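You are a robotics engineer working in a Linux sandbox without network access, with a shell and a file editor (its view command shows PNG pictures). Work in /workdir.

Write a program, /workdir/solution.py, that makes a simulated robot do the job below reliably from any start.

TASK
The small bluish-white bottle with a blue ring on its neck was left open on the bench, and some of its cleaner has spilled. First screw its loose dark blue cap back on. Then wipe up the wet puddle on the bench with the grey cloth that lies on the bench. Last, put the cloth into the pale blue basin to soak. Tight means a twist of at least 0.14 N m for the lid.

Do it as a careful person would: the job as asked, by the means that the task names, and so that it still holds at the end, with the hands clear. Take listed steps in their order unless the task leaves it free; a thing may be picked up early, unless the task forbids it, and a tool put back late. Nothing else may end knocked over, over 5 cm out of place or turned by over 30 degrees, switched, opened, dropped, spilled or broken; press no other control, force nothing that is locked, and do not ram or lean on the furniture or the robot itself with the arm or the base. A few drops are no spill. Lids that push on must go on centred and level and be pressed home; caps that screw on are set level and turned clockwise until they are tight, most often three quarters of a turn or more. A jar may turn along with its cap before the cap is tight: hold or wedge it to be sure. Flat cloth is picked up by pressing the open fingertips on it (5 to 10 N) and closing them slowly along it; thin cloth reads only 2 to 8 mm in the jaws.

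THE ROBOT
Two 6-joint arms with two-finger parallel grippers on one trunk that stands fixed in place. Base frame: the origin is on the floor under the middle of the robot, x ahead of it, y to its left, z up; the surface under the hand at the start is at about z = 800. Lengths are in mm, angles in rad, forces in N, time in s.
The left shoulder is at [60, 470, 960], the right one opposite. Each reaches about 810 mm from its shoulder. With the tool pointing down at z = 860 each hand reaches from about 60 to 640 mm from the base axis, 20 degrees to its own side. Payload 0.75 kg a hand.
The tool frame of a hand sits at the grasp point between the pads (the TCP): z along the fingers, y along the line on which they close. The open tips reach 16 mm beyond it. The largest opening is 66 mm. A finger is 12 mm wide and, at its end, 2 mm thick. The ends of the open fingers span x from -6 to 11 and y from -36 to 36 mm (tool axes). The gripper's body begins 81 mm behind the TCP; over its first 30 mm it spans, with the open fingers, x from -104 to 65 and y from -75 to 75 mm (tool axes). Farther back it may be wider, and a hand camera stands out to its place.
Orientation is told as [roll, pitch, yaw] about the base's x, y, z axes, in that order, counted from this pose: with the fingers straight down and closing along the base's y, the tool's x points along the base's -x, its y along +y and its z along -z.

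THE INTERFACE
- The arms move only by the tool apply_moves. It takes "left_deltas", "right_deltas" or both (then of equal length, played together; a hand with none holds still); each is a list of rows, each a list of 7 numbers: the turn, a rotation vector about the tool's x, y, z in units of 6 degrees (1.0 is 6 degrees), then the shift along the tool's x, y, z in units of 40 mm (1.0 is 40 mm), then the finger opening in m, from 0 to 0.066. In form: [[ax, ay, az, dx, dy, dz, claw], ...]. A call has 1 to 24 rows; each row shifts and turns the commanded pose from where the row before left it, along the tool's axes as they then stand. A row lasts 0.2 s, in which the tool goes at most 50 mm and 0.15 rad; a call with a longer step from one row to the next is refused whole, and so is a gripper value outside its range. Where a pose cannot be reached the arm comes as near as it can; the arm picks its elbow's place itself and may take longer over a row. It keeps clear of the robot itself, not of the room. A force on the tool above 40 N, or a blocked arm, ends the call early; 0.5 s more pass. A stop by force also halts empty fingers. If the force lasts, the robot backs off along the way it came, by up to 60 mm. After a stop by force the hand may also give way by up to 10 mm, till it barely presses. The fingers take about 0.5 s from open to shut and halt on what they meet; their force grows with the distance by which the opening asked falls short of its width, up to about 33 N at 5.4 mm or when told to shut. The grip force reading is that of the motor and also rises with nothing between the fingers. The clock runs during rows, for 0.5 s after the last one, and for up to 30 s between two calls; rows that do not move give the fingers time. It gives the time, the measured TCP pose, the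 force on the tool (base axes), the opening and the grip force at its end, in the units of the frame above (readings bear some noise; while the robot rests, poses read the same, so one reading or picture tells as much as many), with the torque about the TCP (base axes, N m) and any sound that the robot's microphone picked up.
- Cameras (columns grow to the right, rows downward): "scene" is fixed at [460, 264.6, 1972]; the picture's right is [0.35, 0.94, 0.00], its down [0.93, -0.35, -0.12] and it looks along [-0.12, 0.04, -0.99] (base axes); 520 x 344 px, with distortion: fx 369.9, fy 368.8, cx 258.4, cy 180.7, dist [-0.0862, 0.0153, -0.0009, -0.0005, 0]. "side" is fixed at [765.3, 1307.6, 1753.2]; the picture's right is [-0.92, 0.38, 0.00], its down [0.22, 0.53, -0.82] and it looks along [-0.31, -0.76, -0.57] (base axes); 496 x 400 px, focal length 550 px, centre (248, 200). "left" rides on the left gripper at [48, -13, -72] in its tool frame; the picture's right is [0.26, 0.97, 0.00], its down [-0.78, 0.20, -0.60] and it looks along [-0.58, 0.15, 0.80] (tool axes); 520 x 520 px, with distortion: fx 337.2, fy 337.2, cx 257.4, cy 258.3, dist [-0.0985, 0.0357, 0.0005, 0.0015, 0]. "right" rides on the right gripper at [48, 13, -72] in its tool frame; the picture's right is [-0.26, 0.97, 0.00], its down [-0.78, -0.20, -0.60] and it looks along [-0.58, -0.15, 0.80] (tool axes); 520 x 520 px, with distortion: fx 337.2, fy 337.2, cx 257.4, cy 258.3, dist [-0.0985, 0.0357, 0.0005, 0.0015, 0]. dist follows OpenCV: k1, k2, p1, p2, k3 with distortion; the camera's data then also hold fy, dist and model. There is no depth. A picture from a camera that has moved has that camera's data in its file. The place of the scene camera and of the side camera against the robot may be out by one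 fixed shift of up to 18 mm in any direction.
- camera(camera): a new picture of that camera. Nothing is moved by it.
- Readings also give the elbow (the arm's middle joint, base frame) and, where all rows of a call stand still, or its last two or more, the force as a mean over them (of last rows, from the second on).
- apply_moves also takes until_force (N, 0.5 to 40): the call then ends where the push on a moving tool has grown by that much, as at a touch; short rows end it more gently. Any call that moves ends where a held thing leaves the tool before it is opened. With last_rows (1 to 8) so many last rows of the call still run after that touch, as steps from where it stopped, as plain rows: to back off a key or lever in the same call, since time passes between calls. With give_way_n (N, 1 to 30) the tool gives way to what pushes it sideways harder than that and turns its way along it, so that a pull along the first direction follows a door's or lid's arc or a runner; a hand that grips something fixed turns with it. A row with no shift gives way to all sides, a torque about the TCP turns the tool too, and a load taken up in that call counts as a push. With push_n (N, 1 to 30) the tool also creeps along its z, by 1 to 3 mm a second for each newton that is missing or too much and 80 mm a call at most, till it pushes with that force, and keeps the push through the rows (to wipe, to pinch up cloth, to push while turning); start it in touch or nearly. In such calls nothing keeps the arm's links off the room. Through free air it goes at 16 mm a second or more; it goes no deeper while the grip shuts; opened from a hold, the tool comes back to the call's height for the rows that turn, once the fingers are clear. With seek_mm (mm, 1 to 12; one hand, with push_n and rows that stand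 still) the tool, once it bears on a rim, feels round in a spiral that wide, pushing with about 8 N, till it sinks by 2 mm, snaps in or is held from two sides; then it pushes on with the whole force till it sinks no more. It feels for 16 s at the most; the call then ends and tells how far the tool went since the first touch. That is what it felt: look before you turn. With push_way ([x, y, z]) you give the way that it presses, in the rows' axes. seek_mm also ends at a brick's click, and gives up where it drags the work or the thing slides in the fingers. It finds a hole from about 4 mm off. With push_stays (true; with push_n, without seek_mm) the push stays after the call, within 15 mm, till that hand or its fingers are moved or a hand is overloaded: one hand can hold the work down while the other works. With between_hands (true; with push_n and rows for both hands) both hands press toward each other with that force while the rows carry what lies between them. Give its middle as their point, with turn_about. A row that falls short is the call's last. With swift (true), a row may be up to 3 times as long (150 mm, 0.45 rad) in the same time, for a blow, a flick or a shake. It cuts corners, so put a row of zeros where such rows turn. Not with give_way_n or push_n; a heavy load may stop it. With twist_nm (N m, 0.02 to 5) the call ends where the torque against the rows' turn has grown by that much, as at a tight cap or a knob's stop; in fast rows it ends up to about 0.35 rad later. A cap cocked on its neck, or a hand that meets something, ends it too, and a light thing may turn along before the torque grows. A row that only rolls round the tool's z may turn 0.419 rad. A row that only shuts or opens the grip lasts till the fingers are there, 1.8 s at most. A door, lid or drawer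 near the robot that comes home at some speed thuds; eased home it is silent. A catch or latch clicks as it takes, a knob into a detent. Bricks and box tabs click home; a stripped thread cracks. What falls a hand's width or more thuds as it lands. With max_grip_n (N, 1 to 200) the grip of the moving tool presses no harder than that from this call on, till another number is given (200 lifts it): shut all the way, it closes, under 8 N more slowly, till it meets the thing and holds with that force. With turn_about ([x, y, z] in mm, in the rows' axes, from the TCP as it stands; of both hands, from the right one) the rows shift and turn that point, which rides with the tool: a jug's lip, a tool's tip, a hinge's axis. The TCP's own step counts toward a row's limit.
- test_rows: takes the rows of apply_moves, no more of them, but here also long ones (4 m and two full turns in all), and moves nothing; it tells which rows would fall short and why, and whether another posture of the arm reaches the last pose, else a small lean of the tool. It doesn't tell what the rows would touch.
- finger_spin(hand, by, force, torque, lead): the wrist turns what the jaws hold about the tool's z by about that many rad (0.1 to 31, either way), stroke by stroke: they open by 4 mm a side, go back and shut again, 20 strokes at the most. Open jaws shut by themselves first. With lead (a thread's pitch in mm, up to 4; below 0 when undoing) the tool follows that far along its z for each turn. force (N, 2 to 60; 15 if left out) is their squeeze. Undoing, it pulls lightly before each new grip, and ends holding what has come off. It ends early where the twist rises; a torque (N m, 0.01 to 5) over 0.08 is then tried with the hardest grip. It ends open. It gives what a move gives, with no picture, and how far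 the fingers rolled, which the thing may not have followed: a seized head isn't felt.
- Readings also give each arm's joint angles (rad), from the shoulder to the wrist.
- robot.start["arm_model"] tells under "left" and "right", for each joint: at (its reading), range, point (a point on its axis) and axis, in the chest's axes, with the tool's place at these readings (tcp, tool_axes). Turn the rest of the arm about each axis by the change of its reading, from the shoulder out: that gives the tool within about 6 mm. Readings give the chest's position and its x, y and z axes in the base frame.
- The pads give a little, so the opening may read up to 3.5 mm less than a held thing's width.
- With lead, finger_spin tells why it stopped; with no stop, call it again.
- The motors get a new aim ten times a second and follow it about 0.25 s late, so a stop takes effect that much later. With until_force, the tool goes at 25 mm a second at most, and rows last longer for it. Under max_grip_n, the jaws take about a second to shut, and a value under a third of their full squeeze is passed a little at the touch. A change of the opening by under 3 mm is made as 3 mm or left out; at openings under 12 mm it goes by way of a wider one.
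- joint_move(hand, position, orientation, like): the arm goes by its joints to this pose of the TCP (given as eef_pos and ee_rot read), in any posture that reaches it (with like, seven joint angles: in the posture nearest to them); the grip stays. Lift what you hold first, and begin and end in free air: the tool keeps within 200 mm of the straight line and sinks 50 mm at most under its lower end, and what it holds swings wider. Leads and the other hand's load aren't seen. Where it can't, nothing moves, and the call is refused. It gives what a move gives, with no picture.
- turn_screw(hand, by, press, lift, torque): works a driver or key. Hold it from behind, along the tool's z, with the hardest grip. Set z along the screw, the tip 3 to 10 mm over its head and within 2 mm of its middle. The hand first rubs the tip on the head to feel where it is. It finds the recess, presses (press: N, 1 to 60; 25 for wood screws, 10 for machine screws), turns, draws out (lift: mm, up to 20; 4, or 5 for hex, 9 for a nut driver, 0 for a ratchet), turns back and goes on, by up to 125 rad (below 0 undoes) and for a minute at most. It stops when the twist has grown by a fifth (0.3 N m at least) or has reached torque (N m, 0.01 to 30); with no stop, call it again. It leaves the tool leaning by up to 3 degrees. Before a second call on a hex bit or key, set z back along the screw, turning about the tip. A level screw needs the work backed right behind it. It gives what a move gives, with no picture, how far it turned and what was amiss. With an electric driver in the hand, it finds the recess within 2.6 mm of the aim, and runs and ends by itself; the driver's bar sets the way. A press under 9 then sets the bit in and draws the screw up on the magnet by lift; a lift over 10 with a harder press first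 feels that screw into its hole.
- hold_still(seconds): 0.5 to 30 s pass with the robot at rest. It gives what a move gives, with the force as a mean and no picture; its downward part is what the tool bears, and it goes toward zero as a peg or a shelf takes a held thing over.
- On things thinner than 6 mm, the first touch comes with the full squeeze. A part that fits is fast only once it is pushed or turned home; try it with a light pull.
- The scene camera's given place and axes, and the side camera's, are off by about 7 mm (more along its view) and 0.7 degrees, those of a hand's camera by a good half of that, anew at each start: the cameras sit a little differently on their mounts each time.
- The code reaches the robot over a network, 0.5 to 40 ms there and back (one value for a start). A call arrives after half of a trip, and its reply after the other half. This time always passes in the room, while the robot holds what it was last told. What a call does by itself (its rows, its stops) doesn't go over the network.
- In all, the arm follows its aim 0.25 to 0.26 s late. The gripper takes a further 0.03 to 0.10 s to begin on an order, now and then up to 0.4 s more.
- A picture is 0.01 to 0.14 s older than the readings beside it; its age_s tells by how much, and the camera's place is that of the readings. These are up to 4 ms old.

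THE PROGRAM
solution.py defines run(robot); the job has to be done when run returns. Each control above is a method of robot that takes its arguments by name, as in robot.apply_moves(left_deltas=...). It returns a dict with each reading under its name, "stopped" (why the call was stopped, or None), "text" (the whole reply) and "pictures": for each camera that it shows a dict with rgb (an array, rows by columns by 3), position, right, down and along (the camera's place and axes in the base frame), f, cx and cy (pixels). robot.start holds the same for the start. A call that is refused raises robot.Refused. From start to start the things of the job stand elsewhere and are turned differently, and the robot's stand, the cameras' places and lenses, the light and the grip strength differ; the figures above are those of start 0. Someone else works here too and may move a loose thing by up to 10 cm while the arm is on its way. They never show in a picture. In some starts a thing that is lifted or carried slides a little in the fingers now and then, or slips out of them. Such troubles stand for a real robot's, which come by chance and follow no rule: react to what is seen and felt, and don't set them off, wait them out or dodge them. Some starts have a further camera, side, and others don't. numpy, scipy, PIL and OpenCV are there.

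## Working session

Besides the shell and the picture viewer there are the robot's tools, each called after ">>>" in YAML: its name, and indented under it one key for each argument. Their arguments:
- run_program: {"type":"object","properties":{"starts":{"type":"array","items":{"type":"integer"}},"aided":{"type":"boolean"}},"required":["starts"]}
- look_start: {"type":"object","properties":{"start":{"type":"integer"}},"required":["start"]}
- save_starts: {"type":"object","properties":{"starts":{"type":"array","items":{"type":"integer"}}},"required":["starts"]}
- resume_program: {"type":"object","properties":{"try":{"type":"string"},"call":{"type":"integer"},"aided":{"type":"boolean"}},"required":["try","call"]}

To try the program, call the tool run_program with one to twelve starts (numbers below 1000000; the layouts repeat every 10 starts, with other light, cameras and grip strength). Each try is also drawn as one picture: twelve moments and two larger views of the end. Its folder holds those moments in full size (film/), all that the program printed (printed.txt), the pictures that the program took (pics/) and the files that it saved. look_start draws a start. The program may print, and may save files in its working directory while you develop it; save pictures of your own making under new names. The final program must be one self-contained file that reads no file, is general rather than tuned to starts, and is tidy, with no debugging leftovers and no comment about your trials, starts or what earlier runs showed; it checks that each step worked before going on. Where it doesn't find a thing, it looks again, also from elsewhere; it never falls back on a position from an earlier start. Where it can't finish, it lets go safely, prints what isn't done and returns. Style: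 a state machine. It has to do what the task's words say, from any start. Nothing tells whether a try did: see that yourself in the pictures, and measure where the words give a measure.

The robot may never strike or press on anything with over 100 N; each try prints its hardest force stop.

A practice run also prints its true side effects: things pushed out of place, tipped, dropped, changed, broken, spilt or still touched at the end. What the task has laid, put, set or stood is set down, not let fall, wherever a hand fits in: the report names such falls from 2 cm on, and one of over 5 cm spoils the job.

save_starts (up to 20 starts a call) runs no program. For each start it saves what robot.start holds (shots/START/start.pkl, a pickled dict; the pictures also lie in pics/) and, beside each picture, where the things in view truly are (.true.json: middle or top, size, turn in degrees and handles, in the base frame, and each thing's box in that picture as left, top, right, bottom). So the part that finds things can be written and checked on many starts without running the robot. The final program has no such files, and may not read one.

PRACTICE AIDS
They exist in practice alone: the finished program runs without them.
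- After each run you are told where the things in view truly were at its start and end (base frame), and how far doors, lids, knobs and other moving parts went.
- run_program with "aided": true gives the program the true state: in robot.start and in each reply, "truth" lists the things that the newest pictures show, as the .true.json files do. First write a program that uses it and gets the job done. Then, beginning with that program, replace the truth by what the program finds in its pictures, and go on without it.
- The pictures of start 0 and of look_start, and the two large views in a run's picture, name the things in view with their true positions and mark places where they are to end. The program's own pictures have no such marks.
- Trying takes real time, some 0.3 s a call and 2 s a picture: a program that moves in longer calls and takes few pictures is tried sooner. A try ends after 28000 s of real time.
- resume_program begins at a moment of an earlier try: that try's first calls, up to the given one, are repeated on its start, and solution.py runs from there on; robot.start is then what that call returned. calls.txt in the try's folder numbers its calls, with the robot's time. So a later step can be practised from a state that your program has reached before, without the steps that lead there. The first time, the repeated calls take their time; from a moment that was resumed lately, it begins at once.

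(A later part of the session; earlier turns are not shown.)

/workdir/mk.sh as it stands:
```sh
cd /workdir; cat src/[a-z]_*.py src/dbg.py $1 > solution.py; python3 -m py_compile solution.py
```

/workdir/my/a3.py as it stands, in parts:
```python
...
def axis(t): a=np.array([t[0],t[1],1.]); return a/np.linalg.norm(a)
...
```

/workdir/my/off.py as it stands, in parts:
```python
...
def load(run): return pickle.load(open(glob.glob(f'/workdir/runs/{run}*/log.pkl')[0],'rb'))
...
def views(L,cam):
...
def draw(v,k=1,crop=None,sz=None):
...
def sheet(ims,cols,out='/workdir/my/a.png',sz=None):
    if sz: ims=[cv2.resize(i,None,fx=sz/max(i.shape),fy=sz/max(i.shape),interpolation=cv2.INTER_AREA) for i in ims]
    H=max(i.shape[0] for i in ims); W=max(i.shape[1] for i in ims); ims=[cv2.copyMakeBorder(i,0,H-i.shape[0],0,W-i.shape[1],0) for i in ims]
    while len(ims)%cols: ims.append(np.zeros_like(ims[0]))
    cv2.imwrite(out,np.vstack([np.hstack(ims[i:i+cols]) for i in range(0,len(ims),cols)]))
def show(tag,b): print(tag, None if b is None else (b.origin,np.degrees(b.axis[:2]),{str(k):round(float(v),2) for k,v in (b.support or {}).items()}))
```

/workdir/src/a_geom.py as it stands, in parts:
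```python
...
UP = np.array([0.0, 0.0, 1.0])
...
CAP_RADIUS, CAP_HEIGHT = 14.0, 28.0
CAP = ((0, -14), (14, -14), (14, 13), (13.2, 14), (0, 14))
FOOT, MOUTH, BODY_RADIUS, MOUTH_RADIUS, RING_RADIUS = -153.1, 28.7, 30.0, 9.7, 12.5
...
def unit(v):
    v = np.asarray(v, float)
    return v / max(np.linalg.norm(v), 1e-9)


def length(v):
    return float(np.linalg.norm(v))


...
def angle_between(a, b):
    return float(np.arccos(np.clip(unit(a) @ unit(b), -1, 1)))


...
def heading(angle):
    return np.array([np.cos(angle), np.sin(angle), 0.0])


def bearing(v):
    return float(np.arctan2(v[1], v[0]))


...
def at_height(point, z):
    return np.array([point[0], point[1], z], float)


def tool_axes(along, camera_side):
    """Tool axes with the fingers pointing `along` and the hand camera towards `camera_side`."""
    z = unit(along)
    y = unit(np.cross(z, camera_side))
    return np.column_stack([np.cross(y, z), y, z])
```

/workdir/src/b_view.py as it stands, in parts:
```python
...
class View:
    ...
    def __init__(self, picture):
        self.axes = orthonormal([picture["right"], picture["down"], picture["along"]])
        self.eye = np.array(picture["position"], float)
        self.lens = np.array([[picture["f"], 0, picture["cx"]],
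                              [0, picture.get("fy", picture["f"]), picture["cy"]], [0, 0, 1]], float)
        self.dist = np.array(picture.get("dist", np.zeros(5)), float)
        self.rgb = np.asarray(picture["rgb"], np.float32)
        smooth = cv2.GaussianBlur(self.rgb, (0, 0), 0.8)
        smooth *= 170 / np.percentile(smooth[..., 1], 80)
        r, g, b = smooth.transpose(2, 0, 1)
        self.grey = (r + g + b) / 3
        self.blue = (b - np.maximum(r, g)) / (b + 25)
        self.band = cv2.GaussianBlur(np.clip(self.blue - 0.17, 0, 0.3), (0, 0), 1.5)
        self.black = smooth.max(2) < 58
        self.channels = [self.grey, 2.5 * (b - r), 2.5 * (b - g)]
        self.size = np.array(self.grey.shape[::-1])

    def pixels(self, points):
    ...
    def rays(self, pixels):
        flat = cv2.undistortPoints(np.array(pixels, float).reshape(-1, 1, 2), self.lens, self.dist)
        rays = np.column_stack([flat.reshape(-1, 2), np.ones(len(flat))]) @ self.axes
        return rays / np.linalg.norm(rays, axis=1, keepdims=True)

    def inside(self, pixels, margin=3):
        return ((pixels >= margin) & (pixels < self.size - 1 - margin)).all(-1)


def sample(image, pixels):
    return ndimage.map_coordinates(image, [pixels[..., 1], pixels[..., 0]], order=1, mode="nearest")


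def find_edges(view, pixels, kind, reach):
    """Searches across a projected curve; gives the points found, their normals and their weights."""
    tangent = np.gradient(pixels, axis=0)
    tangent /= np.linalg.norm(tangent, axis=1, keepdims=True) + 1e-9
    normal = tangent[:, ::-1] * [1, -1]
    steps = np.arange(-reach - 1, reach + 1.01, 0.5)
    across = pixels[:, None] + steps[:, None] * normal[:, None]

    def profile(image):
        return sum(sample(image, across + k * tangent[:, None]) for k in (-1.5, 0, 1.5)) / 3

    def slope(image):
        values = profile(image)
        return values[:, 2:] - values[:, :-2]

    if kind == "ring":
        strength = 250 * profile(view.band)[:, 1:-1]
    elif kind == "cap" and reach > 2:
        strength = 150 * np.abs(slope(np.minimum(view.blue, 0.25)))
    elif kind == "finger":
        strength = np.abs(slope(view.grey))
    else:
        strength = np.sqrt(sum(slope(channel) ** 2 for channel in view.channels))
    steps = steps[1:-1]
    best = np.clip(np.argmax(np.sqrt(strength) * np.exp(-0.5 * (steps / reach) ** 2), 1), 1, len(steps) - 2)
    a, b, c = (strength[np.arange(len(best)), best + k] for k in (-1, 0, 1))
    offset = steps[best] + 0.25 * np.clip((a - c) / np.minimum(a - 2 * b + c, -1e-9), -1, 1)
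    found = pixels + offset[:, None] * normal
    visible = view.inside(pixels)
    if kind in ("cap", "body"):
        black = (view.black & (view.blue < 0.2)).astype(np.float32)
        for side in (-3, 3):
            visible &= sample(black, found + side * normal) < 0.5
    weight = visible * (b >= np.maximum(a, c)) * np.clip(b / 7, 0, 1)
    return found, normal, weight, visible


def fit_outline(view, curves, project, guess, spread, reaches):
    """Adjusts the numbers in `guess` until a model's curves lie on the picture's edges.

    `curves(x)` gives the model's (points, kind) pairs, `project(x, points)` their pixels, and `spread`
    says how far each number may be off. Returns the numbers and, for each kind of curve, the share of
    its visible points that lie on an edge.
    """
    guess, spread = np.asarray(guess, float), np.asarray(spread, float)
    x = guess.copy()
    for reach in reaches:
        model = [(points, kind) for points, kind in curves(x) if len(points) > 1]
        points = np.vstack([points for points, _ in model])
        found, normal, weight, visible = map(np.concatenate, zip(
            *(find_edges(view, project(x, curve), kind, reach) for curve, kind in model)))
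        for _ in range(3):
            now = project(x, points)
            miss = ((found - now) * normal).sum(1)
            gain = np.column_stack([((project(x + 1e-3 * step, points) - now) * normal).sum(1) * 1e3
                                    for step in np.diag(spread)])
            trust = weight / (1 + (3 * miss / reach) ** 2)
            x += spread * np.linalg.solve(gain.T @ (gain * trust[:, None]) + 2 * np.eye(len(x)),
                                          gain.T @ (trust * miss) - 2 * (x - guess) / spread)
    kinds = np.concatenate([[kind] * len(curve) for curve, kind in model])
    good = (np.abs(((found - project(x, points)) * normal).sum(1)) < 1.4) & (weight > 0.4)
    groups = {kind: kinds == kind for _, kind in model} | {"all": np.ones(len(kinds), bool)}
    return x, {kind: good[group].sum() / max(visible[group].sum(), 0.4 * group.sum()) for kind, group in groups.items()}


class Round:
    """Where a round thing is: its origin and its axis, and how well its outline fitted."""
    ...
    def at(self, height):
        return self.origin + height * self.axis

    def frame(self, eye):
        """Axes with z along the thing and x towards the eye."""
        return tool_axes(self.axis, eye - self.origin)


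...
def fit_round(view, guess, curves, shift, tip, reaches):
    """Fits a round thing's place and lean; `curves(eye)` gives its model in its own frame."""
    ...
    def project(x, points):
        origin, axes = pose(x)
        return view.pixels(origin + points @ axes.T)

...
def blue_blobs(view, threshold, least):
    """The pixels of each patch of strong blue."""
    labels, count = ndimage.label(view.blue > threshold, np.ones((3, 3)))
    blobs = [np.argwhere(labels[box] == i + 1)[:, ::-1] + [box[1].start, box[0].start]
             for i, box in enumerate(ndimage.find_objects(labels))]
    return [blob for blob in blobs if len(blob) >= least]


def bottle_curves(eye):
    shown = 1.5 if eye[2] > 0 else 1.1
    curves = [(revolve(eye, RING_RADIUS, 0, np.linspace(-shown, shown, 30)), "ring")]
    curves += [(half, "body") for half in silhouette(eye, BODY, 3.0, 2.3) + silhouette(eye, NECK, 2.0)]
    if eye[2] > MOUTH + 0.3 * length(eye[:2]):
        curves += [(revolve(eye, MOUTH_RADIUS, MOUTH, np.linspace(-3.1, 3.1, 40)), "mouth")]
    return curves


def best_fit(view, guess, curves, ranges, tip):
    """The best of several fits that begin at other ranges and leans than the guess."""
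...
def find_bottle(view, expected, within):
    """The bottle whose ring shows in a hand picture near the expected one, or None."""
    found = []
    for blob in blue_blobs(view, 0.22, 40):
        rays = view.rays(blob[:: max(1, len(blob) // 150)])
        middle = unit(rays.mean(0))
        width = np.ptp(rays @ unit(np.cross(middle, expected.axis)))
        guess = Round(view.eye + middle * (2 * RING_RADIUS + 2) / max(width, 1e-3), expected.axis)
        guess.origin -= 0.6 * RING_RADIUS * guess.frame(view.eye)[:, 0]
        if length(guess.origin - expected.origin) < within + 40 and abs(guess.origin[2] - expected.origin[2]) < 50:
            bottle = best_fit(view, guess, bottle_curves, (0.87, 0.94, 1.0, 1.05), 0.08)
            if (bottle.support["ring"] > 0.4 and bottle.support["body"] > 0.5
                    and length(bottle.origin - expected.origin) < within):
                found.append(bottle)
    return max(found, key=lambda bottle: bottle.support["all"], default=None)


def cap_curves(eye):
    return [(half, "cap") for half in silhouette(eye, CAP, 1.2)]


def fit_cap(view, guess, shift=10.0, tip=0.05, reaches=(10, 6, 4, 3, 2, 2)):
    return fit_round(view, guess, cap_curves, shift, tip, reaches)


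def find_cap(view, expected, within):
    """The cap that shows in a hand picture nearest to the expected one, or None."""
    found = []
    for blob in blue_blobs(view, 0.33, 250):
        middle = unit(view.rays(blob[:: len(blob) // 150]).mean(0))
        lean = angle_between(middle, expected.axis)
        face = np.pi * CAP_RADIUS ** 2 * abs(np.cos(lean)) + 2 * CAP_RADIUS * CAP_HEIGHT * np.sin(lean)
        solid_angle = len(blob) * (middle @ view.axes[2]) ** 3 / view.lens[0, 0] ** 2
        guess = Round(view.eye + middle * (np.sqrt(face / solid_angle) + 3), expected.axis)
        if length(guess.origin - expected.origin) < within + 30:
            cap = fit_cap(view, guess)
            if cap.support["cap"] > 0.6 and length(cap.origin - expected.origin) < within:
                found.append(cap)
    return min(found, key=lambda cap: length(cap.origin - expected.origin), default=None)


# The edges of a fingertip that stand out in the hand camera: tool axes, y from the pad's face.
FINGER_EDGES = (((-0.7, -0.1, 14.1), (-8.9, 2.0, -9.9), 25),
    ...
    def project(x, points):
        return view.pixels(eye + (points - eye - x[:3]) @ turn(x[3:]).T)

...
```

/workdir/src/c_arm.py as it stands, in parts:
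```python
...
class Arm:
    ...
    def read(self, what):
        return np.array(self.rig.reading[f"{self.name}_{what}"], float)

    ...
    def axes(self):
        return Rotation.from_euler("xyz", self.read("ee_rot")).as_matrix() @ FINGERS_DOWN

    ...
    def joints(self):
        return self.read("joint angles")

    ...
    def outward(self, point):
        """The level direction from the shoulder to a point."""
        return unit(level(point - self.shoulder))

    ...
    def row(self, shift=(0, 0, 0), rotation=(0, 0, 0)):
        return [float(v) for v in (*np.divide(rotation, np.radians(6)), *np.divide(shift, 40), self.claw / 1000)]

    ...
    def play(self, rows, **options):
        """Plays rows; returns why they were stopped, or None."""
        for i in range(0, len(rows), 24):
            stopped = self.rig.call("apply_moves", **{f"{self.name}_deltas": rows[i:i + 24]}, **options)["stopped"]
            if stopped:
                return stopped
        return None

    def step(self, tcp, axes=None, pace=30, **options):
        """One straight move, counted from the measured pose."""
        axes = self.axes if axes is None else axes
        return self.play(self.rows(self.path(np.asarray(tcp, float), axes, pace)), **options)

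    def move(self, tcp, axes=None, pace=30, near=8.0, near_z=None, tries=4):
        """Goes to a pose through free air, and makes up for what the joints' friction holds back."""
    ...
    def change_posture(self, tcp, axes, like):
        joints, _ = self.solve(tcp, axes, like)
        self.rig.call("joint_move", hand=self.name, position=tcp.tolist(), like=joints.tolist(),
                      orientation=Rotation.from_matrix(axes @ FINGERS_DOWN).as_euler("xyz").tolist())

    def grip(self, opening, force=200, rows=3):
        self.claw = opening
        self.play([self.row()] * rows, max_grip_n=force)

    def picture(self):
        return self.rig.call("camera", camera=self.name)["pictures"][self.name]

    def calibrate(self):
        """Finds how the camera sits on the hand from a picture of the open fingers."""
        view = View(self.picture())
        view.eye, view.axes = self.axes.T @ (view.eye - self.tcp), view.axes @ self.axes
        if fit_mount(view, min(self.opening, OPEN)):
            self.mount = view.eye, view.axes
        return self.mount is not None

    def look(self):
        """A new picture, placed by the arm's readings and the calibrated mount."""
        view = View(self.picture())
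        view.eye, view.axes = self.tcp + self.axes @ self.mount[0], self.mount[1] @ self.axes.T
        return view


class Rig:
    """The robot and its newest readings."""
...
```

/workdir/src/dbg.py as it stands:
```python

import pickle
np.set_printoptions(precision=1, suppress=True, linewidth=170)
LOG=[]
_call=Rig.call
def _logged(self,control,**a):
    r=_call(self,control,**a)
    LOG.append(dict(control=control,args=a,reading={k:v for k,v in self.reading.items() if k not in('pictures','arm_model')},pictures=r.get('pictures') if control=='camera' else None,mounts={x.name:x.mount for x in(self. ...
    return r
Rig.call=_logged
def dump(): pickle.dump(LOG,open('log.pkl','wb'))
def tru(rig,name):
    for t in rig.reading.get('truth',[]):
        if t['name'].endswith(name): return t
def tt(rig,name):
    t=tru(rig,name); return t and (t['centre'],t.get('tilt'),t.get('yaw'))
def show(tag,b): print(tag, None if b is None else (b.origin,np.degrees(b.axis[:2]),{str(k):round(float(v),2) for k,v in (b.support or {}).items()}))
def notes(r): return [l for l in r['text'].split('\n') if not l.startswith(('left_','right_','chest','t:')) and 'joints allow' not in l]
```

View /workdir/my/a.png

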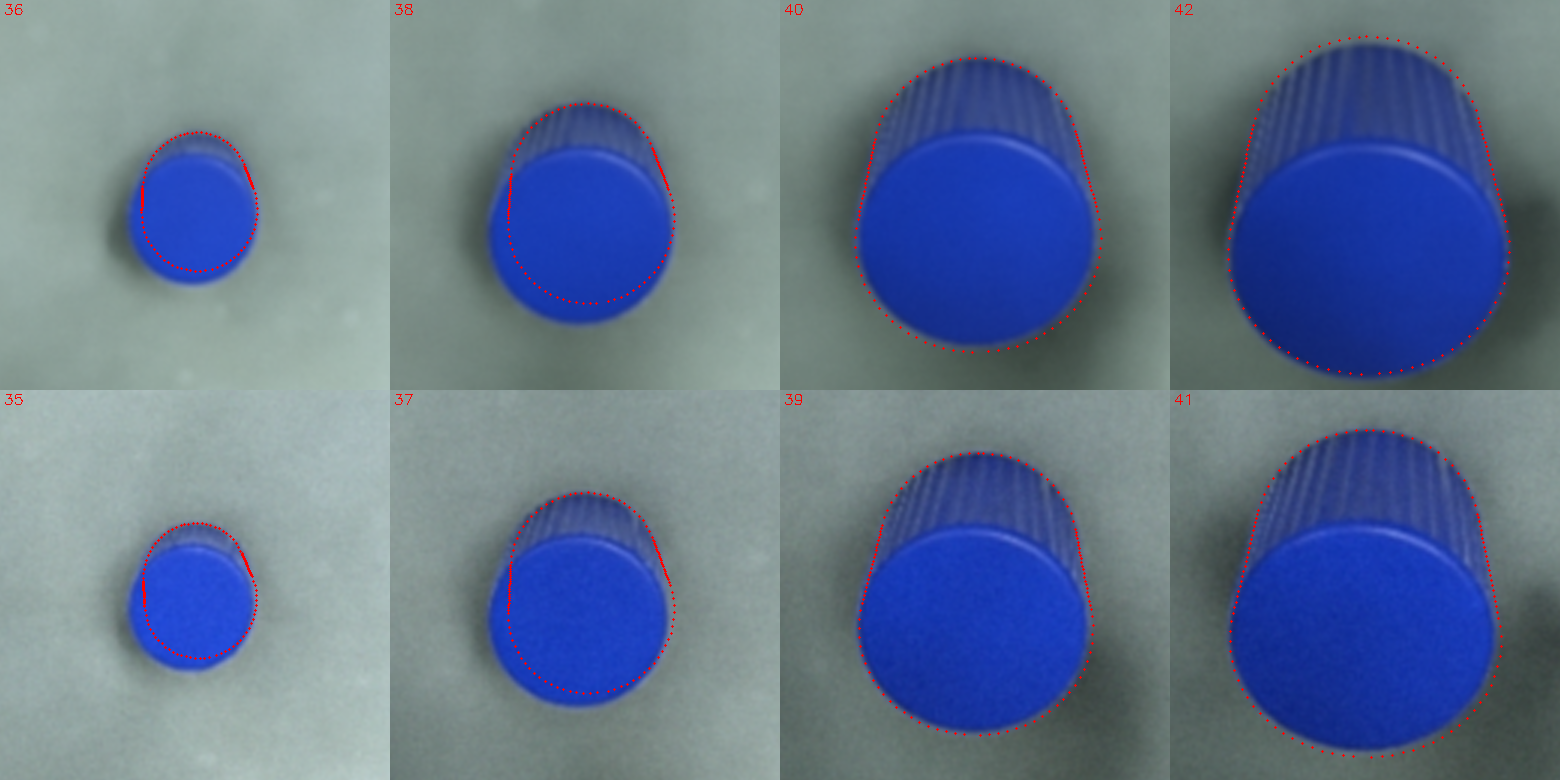

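```bash
cd /workdir; python3 - <<'E'
s=open('src/b_view.py').read()
a=s.index('    elif kind == "cap" and reach'); b=s.index('    elif kind == "finger"')
s=s[:a]+s[b:]
s=s.replace('bottle.support["body"] > 0.5','bottle.support["body"] > 0.42')
a=s.index('def fit_cap'); b=s.index('# The edges of a fingertip')
s=s[:a]+'''def find_cap(view, expected, within):
    """The cap that shows in a hand picture nearest to the expected one, or None."""
    found = []
    for blob in blue_blobs(view, 0.18, 250):
        middle = unit(view.rays(blob[:: len(blob) // 150]).mean(0))
        lean = angle_between(middle, expected.axis)
        face = np.pi * CAP_RADIUS ** 2 * abs(np.cos(lean)) + 2 * CAP_RADIUS * CAP_HEIGHT * np.sin(lean)
        solid_angle = len(blob) * (middle @ view.axes[2]) ** 3 / view.lens[0, 0] ** 2
        guess = Round(view.eye + middle * (np.sqrt(face / solid_angle) + 4), expected.axis)
        if length(guess.origin - expected.origin) < within + 30 and np.median(sample(view.blue, blob)) > 0.3:
            cap = best_fit(view, guess, cap_curves, (0.95, 1.02), 0.08)
            if cap.support["all"] > 0.6 and length(cap.origin - expected.origin) < within:
                found.append(cap)
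    return min(found, key=lambda cap: length(cap.origin - expected.origin), default=None)


'''+s[b:]
s=s.replace('''[(half, "cap") for half''','''[(half, "body") for half''').replace('if kind in ("cap", "body"):','if kind == "body":')
open('src/b_view.py','w').write(s)
E
cat > my/t2.py <<'E'
import off,time
from off import *
ims=[]; D=[]
for run,C in(('007_start0',[315,180,811]),('007_start16',[315,180,811])):
    for v in views(load(run),'left')[12:]:
        c=find_cap(v,Round(C,UP),60); show('cap',c); D.append((v,c))
for prof in (((0,-14),(14,-14),(14,13),(13.2,14),(0,14)),((0,-14),(14,-14),(13.8,13),(13,14),(0,14)),((0,-14),(14,-14),(13.6,13),(12.8,14),(0,14)),((0,-13.7),(13.8,-13.7),(13.8,13),(13,13.7),(0,13.7))):
    off.CAP=prof; print(prof)
    for v,c in D[2:4]+D[6:]: show('  ',fit_round(v,c,cap_curves,10,0.5,(3,2,2,2)))
E
python3 my/t2.py
```

```text
cap (array([316.5, 184.6, 808.2]), array([-0.8, -3.6]), {'body': 0.75, 'all': 0.75})
cap (array([314.9, 179.4, 811.4]), array([-0.8, -2.9]), {'body': 0.81, 'all': 0.81})
cap (array([313.8, 176.9, 812.4]), array([-0.4, -2.6]), {'body': 0.66, 'all': 0.66})
cap None
cap (array([322.7, 186.2, 807.3]), array([-2.4, -3.9]), {'body': 0.75, 'all': 0.75})
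cap (array([317.9, 179.9, 809.8]), array([-2.2, -3.7]), {'body': 0.76, 'all': 0.76})
cap (array([315. , 176.5, 810.6]), array([-2. , -3.3]), {'body': 0.77, 'all': 0.77})
cap (array([314. , 175.1, 811.6]), array([-2.2, -3.4]), {'body': 0.65, 'all': 0.65})
((0, -14), (14, -14), (14, 13), (13.2, 14), (0, 14))
   (array([313.9, 176.9, 812.3]), array([-0.3, -2.8]), {'body': 0.69, 'all': 0.69})Traceback (most recent call last):
  File "/workdir/my/t2.py", line 9, in <module>
    for v,c in D[2:4]+D[6:]: show('  ',fit_round(v,c,cap_curves,10,0.5,(3,2,2,2)))
                                       ~~~~~~~~~^^^^^^^^^^^^^^^^^^^^^^^^^^^^^^^^^
  File "/workdir/src/b_view.py", line 146, in fit_round
    frame = guess.frame(view.eye)
            ^^^^^^^^^^^
AttributeError: 'NoneType' object has no attribute 'frame'
```

```bash
cd /workdir; python3 - <<'E'
s=open('src/b_view.py').read()
a=s.index('    steps = steps[1:-1]\n'); b=s.index('    a, b, c = (strength')
s=s[:a]+'''    steps = steps[1:-1]
    peaks = strength[:, 1:-1] >= np.maximum(strength[:, :-2], strength[:, 2:])
    best = 1 + np.argmax(peaks * np.sqrt(strength[:, 1:-1]) * np.exp(-0.5 * (steps[1:-1] / reach) ** 2), 1)
'''+s[b:]
s=s.replace("steps = np.arange(-reach - 1, reach + 1.01, 0.5)","steps = np.arange(-reach - 1.5, reach + 1.51, 0.5)")
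open('src/b_view.py','w').write(s)
E
cat >> my/t2.py <<'E'
for run,cam,B,sl in(('007_start0','left',[288,38,947.5],slice(1,12)),('006','left',[288,38,947.5],slice(1,7)),('006','right',[296,24,960],slice(1,4))):
    for v in views(load(run),cam)[sl]:
        t=time.time(); b=find_bottle(v,Round(B,UP),60); show('%.2f'%(time.time()-t),b)
E
python3 my/t2.py | sed 's/array//g'
```

```text
cap (([316.5, 184.6, 808.6]), ([-1.3, -3.4]), {'body': 0.97, 'all': 0.97})
cap (([314.9, 179.4, 811.2]), ([-0.6, -2.8]), {'body': 0.98, 'all': 0.98})
cap (([313.8, 177. , 812.5]), ([-0.5, -2.6]), {'body': 1.0, 'all': 1.0})
cap (([313.7, 176. , 812.7]), ([-0.4, -2.4]), {'body': 1.0, 'all': 1.0})
cap (([325.7, 184.6, 803.8]), ([-11.2,   3.3]), {'body': 1.0, 'all': 1.0})
cap (([318. , 179.9, 809.6]), ([-2. , -3.9]), {'body': 0.98, 'all': 0.98})
cap (([315. , 176.6, 810.7]), ([-2. , -3.4]), {'body': 1.0, 'all': 1.0})
cap (([313.8, 175.1, 811.8]), ([-2.5, -3.2]), {'body': 1.0, 'all': 1.0})
((0, -14), (14, -14), (14, 13), (13.2, 14), (0, 14))
   (([313.8, 177. , 812.5]), ([-0.5, -2.7]), {'body': 1.0, 'all': 1.0})
   (([313.7, 176. , 812.7]), ([-0.4, -2.4]), {'body': 1.0, 'all': 1.0})
   (([315. , 176.6, 810.7]), ([-2.1, -3.4]), {'body': 1.0, 'all': 1.0})
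   (([313.8, 175.1, 811.9]), ([-2.6, -3.2]), {'body': 1.0, 'all': 1.0})
((0, -14), (14, -14), (13.8, 13), (13, 14), (0, 14))
   (([313.3, 177. , 813.8]), ([-1.3, -2.4]), {'body': 1.0, 'all': 1.0})
   (([313.2, 176.1, 813.8]), ([-1.5, -2.1]), {'body': 1.0, 'all': 1.0})
   (([314.4, 176.6, 812. ]), ([-2.9, -3.1]), {'body': 1.0, 'all': 1.0})
   (([313.3, 175.2, 813. ]), ([-3.5, -2.9]), {'body': 1.0, 'all': 1.0})
((0, -14), (14, -14), (13.6, 13), (12.8, 14), (0, 14))
   (([312.8, 177.1, 815.2]), ([-2.2, -2.2]), {'body': 1.0, 'all': 1.0})
   (([312.6, 176.2, 815. ]), ([-2.5, -1.9]), {'body': 1.0, 'all': 1.0})
   (([313.9, 176.7, 813.4]), ([-3.7, -2.8]), {'body': 1.0, 'all': 1.0})
   (([312.8, 175.3, 814. ]), ([-4.3, -2.6]), {'body': 1.0, 'all': 1.0})
((0, -13.7), (13.8, -13.7), (13.8, 13), (13, 13.7), (0, 13.7))
   (([313.1, 177.1, 814.1]), ([-0.5, -2.6]), {'body': 1.0, 'all': 1.0})
   (([313. , 176.1, 814. ]), ([-0.4, -2.3]), {'body': 1.0, 'all': 1.0})
   (([314.2, 176.7, 812.3]), ([-2.1, -3.4]), {'body': 1.0, 'all': 1.0})
   (([313. , 175.2, 813.2]), ([-2.7, -3.3]), {'body': 1.0, 'all': 1.0})
0.63 (([293.6,  39.9, 953.8]), ([-1.2, -2.7]), {'ring': 1.0, 'body': 0.94, 'mouth': 1.0, 'all': 0.96})
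0.62 (([289.4,  39.9, 951.8]), ([-1., -3.]), {'ring': 1.0, 'body': 0.96, 'mouth': 0.65, 'all': 0.92})
0.63 (([284.5,  42.1, 949.8]), ([-0.7, -3.1]), {'ring': 1.0, 'body': 0.93, 'mouth': 0.9, 'all': 0.93})
0.55 (([292.4,  38.2, 953.8]), ([-1.1, -2.8]), {'ring': 1.0, 'body': 0.93, 'mouth': 1.0, 'all': 0.95})
0.58 (([288.8,  37.9, 951.8]), ([-0.8, -2.9]), {'ring': 1.0, 'body': 0.96, 'mouth': 1.0, 'all': 0.97})
0.68 (([283.3,  34.9, 950.3]), ([-0.8, -3. ]), {'ring': 1.0, 'body': 0.88, 'mouth': 0.95, 'all': 0.91})
0.63 (([277.1,  29. , 947.9]), ([-0.7, -3.5]), {'ring': 1.0, 'body': 0.88, 'mouth': 1.0, 'all': 0.91})
0.58 (([274.1,  40.5, 946.7]), ([-0.7, -3.6]), {'ring': 1.0, 'body': 0.92, 'all': 0.93})
0.59 (([276.2,  45.5, 946.4]), ([-0.7, -3.4]), {'ring': 1.0, 'body': 0.88, 'mouth': 1.0, 'all': 0.91})
0.62 (([292.4,  41.1, 953.1]), ([-1. , -2.9]), {'ring': 1.0, 'body': 0.96, 'mouth': 0.93, 'all': 0.96})
0.59 (([292.6,  36.4, 954.1]), ([-1.1, -2.8]), {'ring': 1.0, 'body': 0.9, 'mouth': 0.78, 'all': 0.89})
0.62 (([291. ,  41.7, 950.5]), ([-1., -3.]), {'ring': 1.0, 'body': 0.95, 'mouth': 1.0, 'all': 0.96})
0.62 (([290.4,  42.3, 951.2]), ([-0.9, -2.9]), {'ring': 1.0, 'body': 1.0, 'mouth': 1.0, 'all': 1.0})
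0.62 (([289.4,  36.9, 950.1]), ([-0.9, -3. ]), {'ring': 1.0, 'body': 0.87, 'mouth': 0.9, 'all': 0.89})
0.65 (([289.2,  36.9, 950.7]), ([-0.9, -3. ]), {'ring': 1.0, 'body': 0.91, 'mouth': 0.97, 'all': 0.94})
0.79 (([296.2,  36.2, 953.1]), ([-1.4, -2.8]), {'ring': 1.0, 'body': 0.87, 'mouth': 1.0, 'all': 0.91})
0.69 (([295.5,  36.6, 953.9]), ([-1. , -2.6]), {'ring': 1.0, 'body': 0.92, 'mouth': 0.85, 'all': 0.92})
0.54 (([297.8,  21.6, 959.6]), ([ 0.3, -0.4]), {'ring': 1.0, 'body': 0.99, 'all': 0.99})
0.58 (([296. ,  22.6, 959.5]), ([ 0.4, -0.7]), {'ring': 1.0, 'body': 0.98, 'all': 0.98})
0.58 (([294.6,  23. , 959.2]), ([ 0.4, -0.9]), {'ring': 1.0, 'body': 0.95, 'all': 0.96})
```

```bash
cd /workdir; python3 - <<'E'
s=open('src/b_view.py').read()
s=s.replace("    good = (np.abs(((found - project(x, points)) * normal).sum(1)) < 1.4) & (weight > 0.4)","    miss = ((found - project(x, points)) * normal).sum(1)\n    good = np.minimum(2 * weight, 1) * np.exp(-(miss / 1.5) ** 2)")
s=s.replace('bottle.support["ring"] > 0.4 and bottle.support["body"] > 0.42','bottle.support["ring"] > 0.5 and bottle.support["body"] > 0.55')
s=s.replace('''        self.black = smooth.max(2) < 58
''','''        self.black = ((smooth.max(2) < 58) & (self.blue < 0.2)).astype(np.float32)
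        self.covered = np.zeros_like(self.grey)
''')
s=s.replace('''    def inside(self''','''    def cover(self, points):
        """Leaves out the part of the picture that lies behind a convex thing."""
        hull = cv2.convexHull(self.pixels(points).round().astype(np.int32))
        cv2.fillConvexPoly(self.covered, hull, 1)
        cv2.polylines(self.covered, [hull], True, 1, 9)
        self.blue[self.covered > 0] = 0

    def inside(self''')
s=s.replace('''    visible = view.inside(pixels)
    if kind == "body":
        black = (view.black & (view.blue < 0.2)).astype(np.float32)
        for side in (-3, 3):
            visible &= sample(black, found + side * normal) < 0.5''','''    visible = view.inside(pixels) & (sample(view.covered, pixels) + sample(view.covered, found) == 0)
    if kind == "body":
        for side in (-3, 3):
            visible &= sample(view.black, found + side * normal) < 0.5''')
s=s.replace('''    def frame(self, eye):''','''    def rims(self, radius, *heights):
        """Points on circles round the axis."""
        frame = tool_axes(self.axis, np.eye(3)[np.argmin(np.abs(self.axis))])
        circle = radius * np.array([heading(angle) for angle in np.linspace(0, 2 * np.pi, 24)]) @ frame.T
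        return np.vstack([self.at(height) + circle for height in heights])

    def frame(self, eye):''')
open('src/b_view.py','w').write(s)
s=open('src/a_geom.py').read()
s=s.replace("CAP = ((0, -14), (14, -14), (14, 13), (13.2, 14), (0, 14))","CAP = ((0, -13.9), (13.9, -13.9), (13.9, 13), (13.1, 13.9), (0, 13.9))")
open('src/a_geom.py','w').write(s)
E
cat > my/e4.py <<'E'
def run(robot):
    try: main(robot)
    finally: dump()
def main(robot):
    rig=Rig(robot); L,R=rig.left,rig.right
    B=at_height(tru(rig,'bottle')['centre'],800-FOOT); C=np.array(tru(rig,'lid')['centre'])
    out=R.outward(B)
    R.move(at_height(B-out*220,1080),tool_axes(-UP,-out)); print(R.calibrate(),R.mount[0])
    pitch=0.17; ax=tool_axes(out*np.cos(pitch)-UP*np.sin(pitch),-UP)
    G=B-UP*65
    R.change_posture(G-ax[:,2]*130+UP*50,ax,[bearing(out),-0.3,0,2.6,0,-1,0])
    b=Round(B,UP)
    for back in(120,60):
        R.move(b.at(-65)-ax[:,2]*back,ax,near=3,near_z=12); b=find_bottle(R.look(),b,60); show('R bottle',b)
        z=unit(out-b.axis*(out@b.axis)); ax=tool_axes(z*np.cos(pitch)-b.axis*np.sin(pitch),-b.axis)
    R.move(b.at(-65)-ax[:,2]*30,ax,near=1.5,near_z=12)
    R.move(b.at(-65)+ax[:,2]*0,ax,near=1.5,near_z=12,pace=12); print(R.tcp,tt(rig,'bottle'))
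    R.grip(0,15,6); print(R.tcp,R.opening,R.read('grasp_force'),tt(rig,'bottle'))
    side=heading(np.radians(150)); ax=tool_axes(-UP,side)
    L.move(at_height(C,1060),ax); print(L.calibrate(),L.mount[0])
    c=Round(C,UP)
    for up in(110,45):
        L.move(c.at(up),ax,near=3,near_z=8); v=L.look(); c=find_cap(v,c,50); show('cap',c); ax=tool_axes(-c.axis,side)
    L.move(c.at(25),ax,near=1.2,near_z=6,pace=10)
    L.move(c.at(9),ax,near=1.2,near_z=2,pace=10); print(L.tcp); v=L.look(); show('cap',find_cap(v,c,20))
    L.grip(0,20,6)
    def held(v):
        c=best_fit(v,Round(L.tcp+L.axes[:,2]*9,-L.axes[:,2]),cap_curves,(0.97,1.03),0.1); print('held',round(c.support['all'],2),L.opening,L.axes.T@(c.origin-L.tcp),L.axes.T@c.axis*57,L.tcp,tt(rig,'lid'),tt(rig,'bottle'))
        v.cover(c.rims(14,-14,14)); return c
    held(L.look())
    L.move(at_height(L.tcp,1050)); held(L.look())
    b=Round(B,c.axis); side=heading(1.1); ax=tool_axes(-b.axis,side)
    for up,off in((60,15),(35,10),(20,0),(6,0)):
        L.move(b.at(MOUTH+23+up)-side*off,ax,near=1.2 if off==0 else 4,near_z=3,pace=30 if up>40 else 10); v=L.look(); c=held(v)
        b2=best_fit(v,b,bottle_curves,(1,),0.03) if up<40 else find_bottle(v,b,50); show('  bottle',b2); print('   off',c.at(-14)-b2.at(MOUTH))
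        b=b2; ax=tool_axes(-b.axis,side)
    R.look()
    print(L.step(L.tcp-b.axis*40,ax,pace=4,until_force=6),L.tcp,notes(rig.reading)); held(L.look()); R.look()
E
sh mk.sh my/e4.py
```

```text
(no output)
```

>>> run_program:
  starts: [0]
  aided: true

```text
start 0: the program ran to its end; ended at 43 s after 44 calls; force stops 0; side effects: tile wash is still touched; tile wash/cap is still touched; picture: runs/008_start0/film.png
truly, at the start (base frame, mm): tile wash bottle middle [286.0, 29.0, 891.0], turned -147.0 degrees; square grey cloth middle [519.0, -43.0, 818.0], its own corners [[547.0, 30.0, 803.0], [478.0, -51.0, 803.0], [532.0, -192.0, 803.0], [433.0, -22.0, 804.0]], 33% lying open; pale blue basin middle [469.0, 518.0, 866.0], turned -17.0 degrees; lid middle [310.0, 170.0, 814.0], turned -90.0 degrees
truly, at the end (base frame, mm): tile wash bottle middle [289.0, 30.0, 892.0], turned -147.0 degrees; square grey cloth middle [519.0, -43.0, 818.0], its own corners [[547.0, 30.0, 803.0], [478.0, -51.0, 803.0], [532.0, -192.0, 803.0], [433.0, -22.0, 804.0]], 33% lying open; pale blue basin middle [469.0, 518.0, 866.0], turned -17.0 degrees; lid middle [290.0, 30.0, 976.0], turned -179.0 degrees
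truly, parts that move: green bench drawer slides from 0 (shut) to 330 (open) mm: 0 at the start, 0 to 0 on the way, 0 at the end
True [ 44.4   9.6 -73.5]
R bottle (array([297.8,  21.9, 960. ]), array([ 0.4, -0.4]), {'ring': 0.99, 'body': 0.96, 'all': 0.96})
R bottle (array([295.7,  22.7, 959.6]), array([ 0.3, -0.8]), {'ring': 0.97, 'body': 0.95, 'all': 0.95})
[295.9  23.4 895.1] ([286.0, 29.0, 891.0], 0, -147.0)
[296.   24.6 895.1] 56.1 12.3 ([289.0, 28.0, 892.0], 0, -148.0)
True [ 47.3 -11.4 -75.1]
cap (array([315.6, 181.1, 810.8]), array([-0.2, -3. ]), {'body': 0.95, 'all': 0.95})
cap (array([312.7, 177.6, 812.9]), array([-0.1, -2.7]), {'body': 0.96, 'all': 0.96})
[312.  176.9 820.9]
cap (array([312.6, 175.5, 813.5]), array([-0.3, -2.3]), {'body': 0.92, 'all': 0.92})
held 0.68 26.4 [-1.7  0.2  9.2] [  6.7  -1.7 -56.6] [312.3 178.4 819.7] ([311.0, 173.0, 814.0], 0, -90.0) ([289.0, 29.0, 892.0], 0, -148.0)
held 0.68 26.4 [-1.1  0.   6.5] [  5.4  -1.9 -56.7] [ 311.7  179.4 1050.6] ([309.0, 173.0, 1045.0], 1, -91.0) ([289.0, 29.0, 892.0], 0, -148.0)
held 0.89 26.4 [-0.9  0.   5.2] [  2.6  -1.4 -56.9] [ 277.2   10.5 1064.5] ([272.0, 2.0, 1059.0], 1, -180.0) ([289.0, 29.0, 892.0], 0, -148.0)
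  bottle (array([297.9,  39.3, 955. ]), array([-0.7, -2.5]), {'ring': 0.96, 'body': 0.94, 'mouth': 0.87, 'all': 0.93})
   off [-20.7 -28.1  61.6]
held 0.59 26.4 [-1.9  0.1 10.3] [  8.4  -1.  -56.4] [ 293.1   27.6 1041. ] ([288.0, 19.0, 1036.0], 0, -179.0) ([289.0, 30.0, 892.0], 0, -147.0)
  bottle (array([296.1,  40.2, 953.6]), array([-1. , -2.6]), {'ring': 0.99, 'body': 0.92, 'mouth': 0.97, 'all': 0.93})
   off [ -3.7 -14.1  34.5]
held 0.67 26.4 [-1.8  0.2 10.2] [  8.3  -1.1 -56.4] [ 294.1   36.6 1026.7] ([289.0, 29.0, 1021.0], 0, -179.0) ([289.0, 30.0, 892.0], 0, -147.0)
  bottle (array([295.4,  39.8, 952.8]), array([-0.7, -2.9]), {'ring': 0.99, 'body': 0.91, 'mouth': 0.91, 'all': 0.93})
   off [-1.8 -4.1 21. ]
held 0.65 26.4 [-1.6  0.1  9.5] [  8.   -1.5 -56.4] [ 294.9   36.7 1010.3] ([290.0, 29.0, 1005.0], 0, -179.0) ([289.0, 30.0, 892.0], 0, -147.0)
  bottle (array([295.1,  38.8, 953.1]), array([-0.7, -3. ]), {'ring': 0.99, 'body': 0.89, 'mouth': 0.0, 'all': 0.91})
   off [-0.6 -2.9  5. ]
None [295.   39.  981.2] []
held 0.67 26.4 [-1.4  0.1 12.7] [  1.3   0.4 -57. ] [295.   39.  981.2] ([290.0, 30.0, 976.0], 1, -179.0) ([289.0, 30.0, 892.0], 0, -147.0)
```

```bash
cd /workdir; cat > my/t.py <<'E'
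from off import *
L=load('008'); V=views(L,'left'); ims=[]
for v in [V[i] for i in (4,5,6,7,9,10)]:
    c=best_fit(v,Round(v.tcp+v.tool[:,2]*9,-v.tool[:,2]),cap_curves,(0.97,1.03),0.1); ims.append(draw(v,2,390))
for v in views(L,'right')[-2:]: ims.append(cv2.resize(v.rgb[260:520,190:450,::-1].astype(np.uint8),(390,390)))
sheet(ims,4)
E
python3 my/t.py
```

```text
(no output)
```

View /workdir/my/a.png

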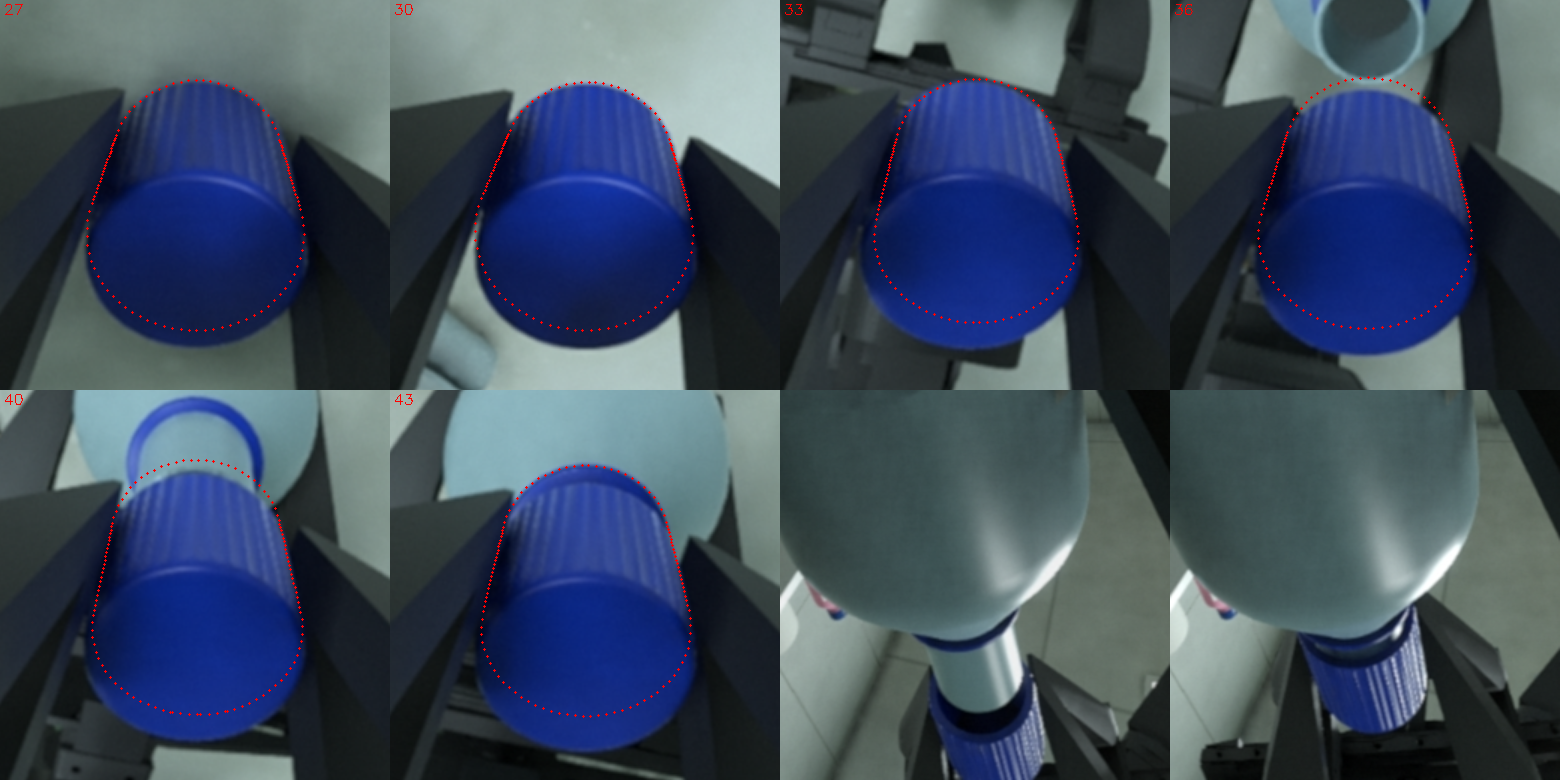

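```bash
cd /workdir; cat > my/t.py <<'E'
from off import *
L=load('008'); V=views(L,'left'); ims=[]
for v in V[4:]:
    c=find_cap(v,Round(v.tcp+v.tool[:,2]*7,-v.tool[:,2]),20)
    print(v.i,c and (round(c.support['all'],2),v.tool.T@(c.origin-v.tcp),v.tool.T@c.axis*57))
E
python3 my/t.py; cat runs/008_start0/calls.txt | tail -8 | cut -c1-200
cat > my/e6.py <<'E'
def run(robot):
    try: main(robot)
    finally: dump()
def main(robot):
    rig=Rig(robot); L,R=rig.left,rig.right; L.claw=0; R.claw=0
    def st(tag): print(tag,rig.reading['t'],L.tcp,round(L.joints[6],2),L.opening,L.read('ft_force'),L.read('ft_torque').tolist(),tt(rig,'lid'),tt(rig,'bottle'),rig.reading['stopped'],notes(rig.reading))
    L.picture(); st('start')
    L.play([L.row()]*8,push_n=6); st('push')
    for i in range(3):
        L.play([L.row(rotation=(0,0,0.15))]*8,push_n=4,twist_nm=0.25); st('turn')
    R.picture()
E
sh mk.sh my/e6.py
```

```text
27 (np.float64(0.86), array([-1.8,  0.4,  6.2]), array([  0.2,  -0. , -57. ]))
30 (np.float64(0.9), array([-1. ,  0. ,  5.3]), array([  3.8,  -1.6, -56.8]))
33 (np.float64(0.89), array([-0.9,  0. ,  5.1]), array([  2.4,  -1.6, -56.9]))
36 (np.float64(0.87), array([-0.9,  0. ,  5.1]), array([  3.2,  -1.7, -56.9]))
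38 (np.float64(0.93), array([-0.8, -0. ,  5. ]), array([  2.8,  -1.7, -56.9]))
40 (np.float64(0.9), array([-0.8, -0. ,  4.8]), array([  3.1,  -1.8, -56.9]))
43 (np.float64(0.75), array([ 0.8, -1.1,  2.5]), array([  3.2,  -0.9, -56.9]))
37 38.9 s apply_moves
38 38.9 s camera
39 40.2 s apply_moves
40 40.2 s camera
41 40.5 s camera
42 43.1 s apply_moves
43 43.1 s camera
44 43.3 s camera
```

>>> resume_program:
  try: "runs/008_start0"
  call: 44
  aided: true

```text
start 0: the program ran to its end; ended at 50 s after 6 calls; force stops 0; side effects: tile wash is still touched; tile wash/cap is still touched; picture: runs/009_start0/film.png
truly, at the start (base frame, mm): tile wash bottle middle [286.0, 29.0, 891.0], turned -147.0 degrees; square grey cloth middle [519.0, -43.0, 818.0], its own corners [[547.0, 30.0, 803.0], [478.0, -51.0, 803.0], [532.0, -192.0, 803.0], [433.0, -22.0, 804.0]], 33% lying open; pale blue basin middle [469.0, 518.0, 866.0], turned -17.0 degrees; lid middle [310.0, 170.0, 814.0], turned -90.0 degrees
truly, at the end (base frame, mm): tile wash bottle middle [289.0, 31.0, 892.0], turned -147.0 degrees; square grey cloth middle [519.0, -43.0, 818.0], its own corners [[547.0, 30.0, 803.0], [478.0, -51.0, 803.0], [532.0, -192.0, 803.0], [433.0, -22.0, 804.0]], 33% lying open; pale blue basin middle [469.0, 518.0, 866.0], turned -17.0 degrees; lid middle [288.0, 32.0, 974.0], turned 60.0 degrees
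start 43.3 [295.1  38.9 980.9] -0.96 26.4 [  9.  -19.6  10. ] [0.52, 0.29, 0.0] ([290.0, 30.0, 976.0], 1, -179.0) ([289.0, 30.0, 892.0], 0, -147.0) None ['taken']
push 45.5 [295.1  38.9 980.7] -0.96 26.4 [  8.  -17.3  12.7] [0.5, 0.32, -0.03] ([290.0, 30.0, 976.0], 0, -179.0) ([289.0, 30.0, 892.0], 0, -147.0) None []
turn 47.6 [295.4  38.  980.1] -2.15 26.4 [ 0.6 -5.7  4.4] [-0.04, 0.11, 0.08] ([288.0, 32.0, 975.0], 1, 112.0) ([289.0, 30.0, 892.0], 1, -147.0) None []
turn 49.5 [294.3  36.1 979.6] -3.05 26.4 [  7.5 -16.7  10.6] [0.05, 0.41, 0.11] ([288.0, 32.0, 974.0], 1, 60.0) ([289.0, 31.0, 892.0], 1, -147.0) None ['left hand out of reach, approached as far as the arm can: row 7 (row 7: joint 6 at its end (1 is at the shoulder); short by 0.0 mm and 0.14 rad)']
turn 50.3 [294.3  36.2 979.5] -3.05 26.4 [  6.7 -16.4  11. ] [0.0, 0.45, 0.1] ([288.0, 32.0, 974.0], 1, 60.0) ([289.0, 31.0, 892.0], 1, -147.0) None ['left hand out of reach, approached as far as the arm can: row 1 (row 1: joint 6 at its end (1 is at the shoulder); short by 0.0 mm and 0.157 rad)']
```

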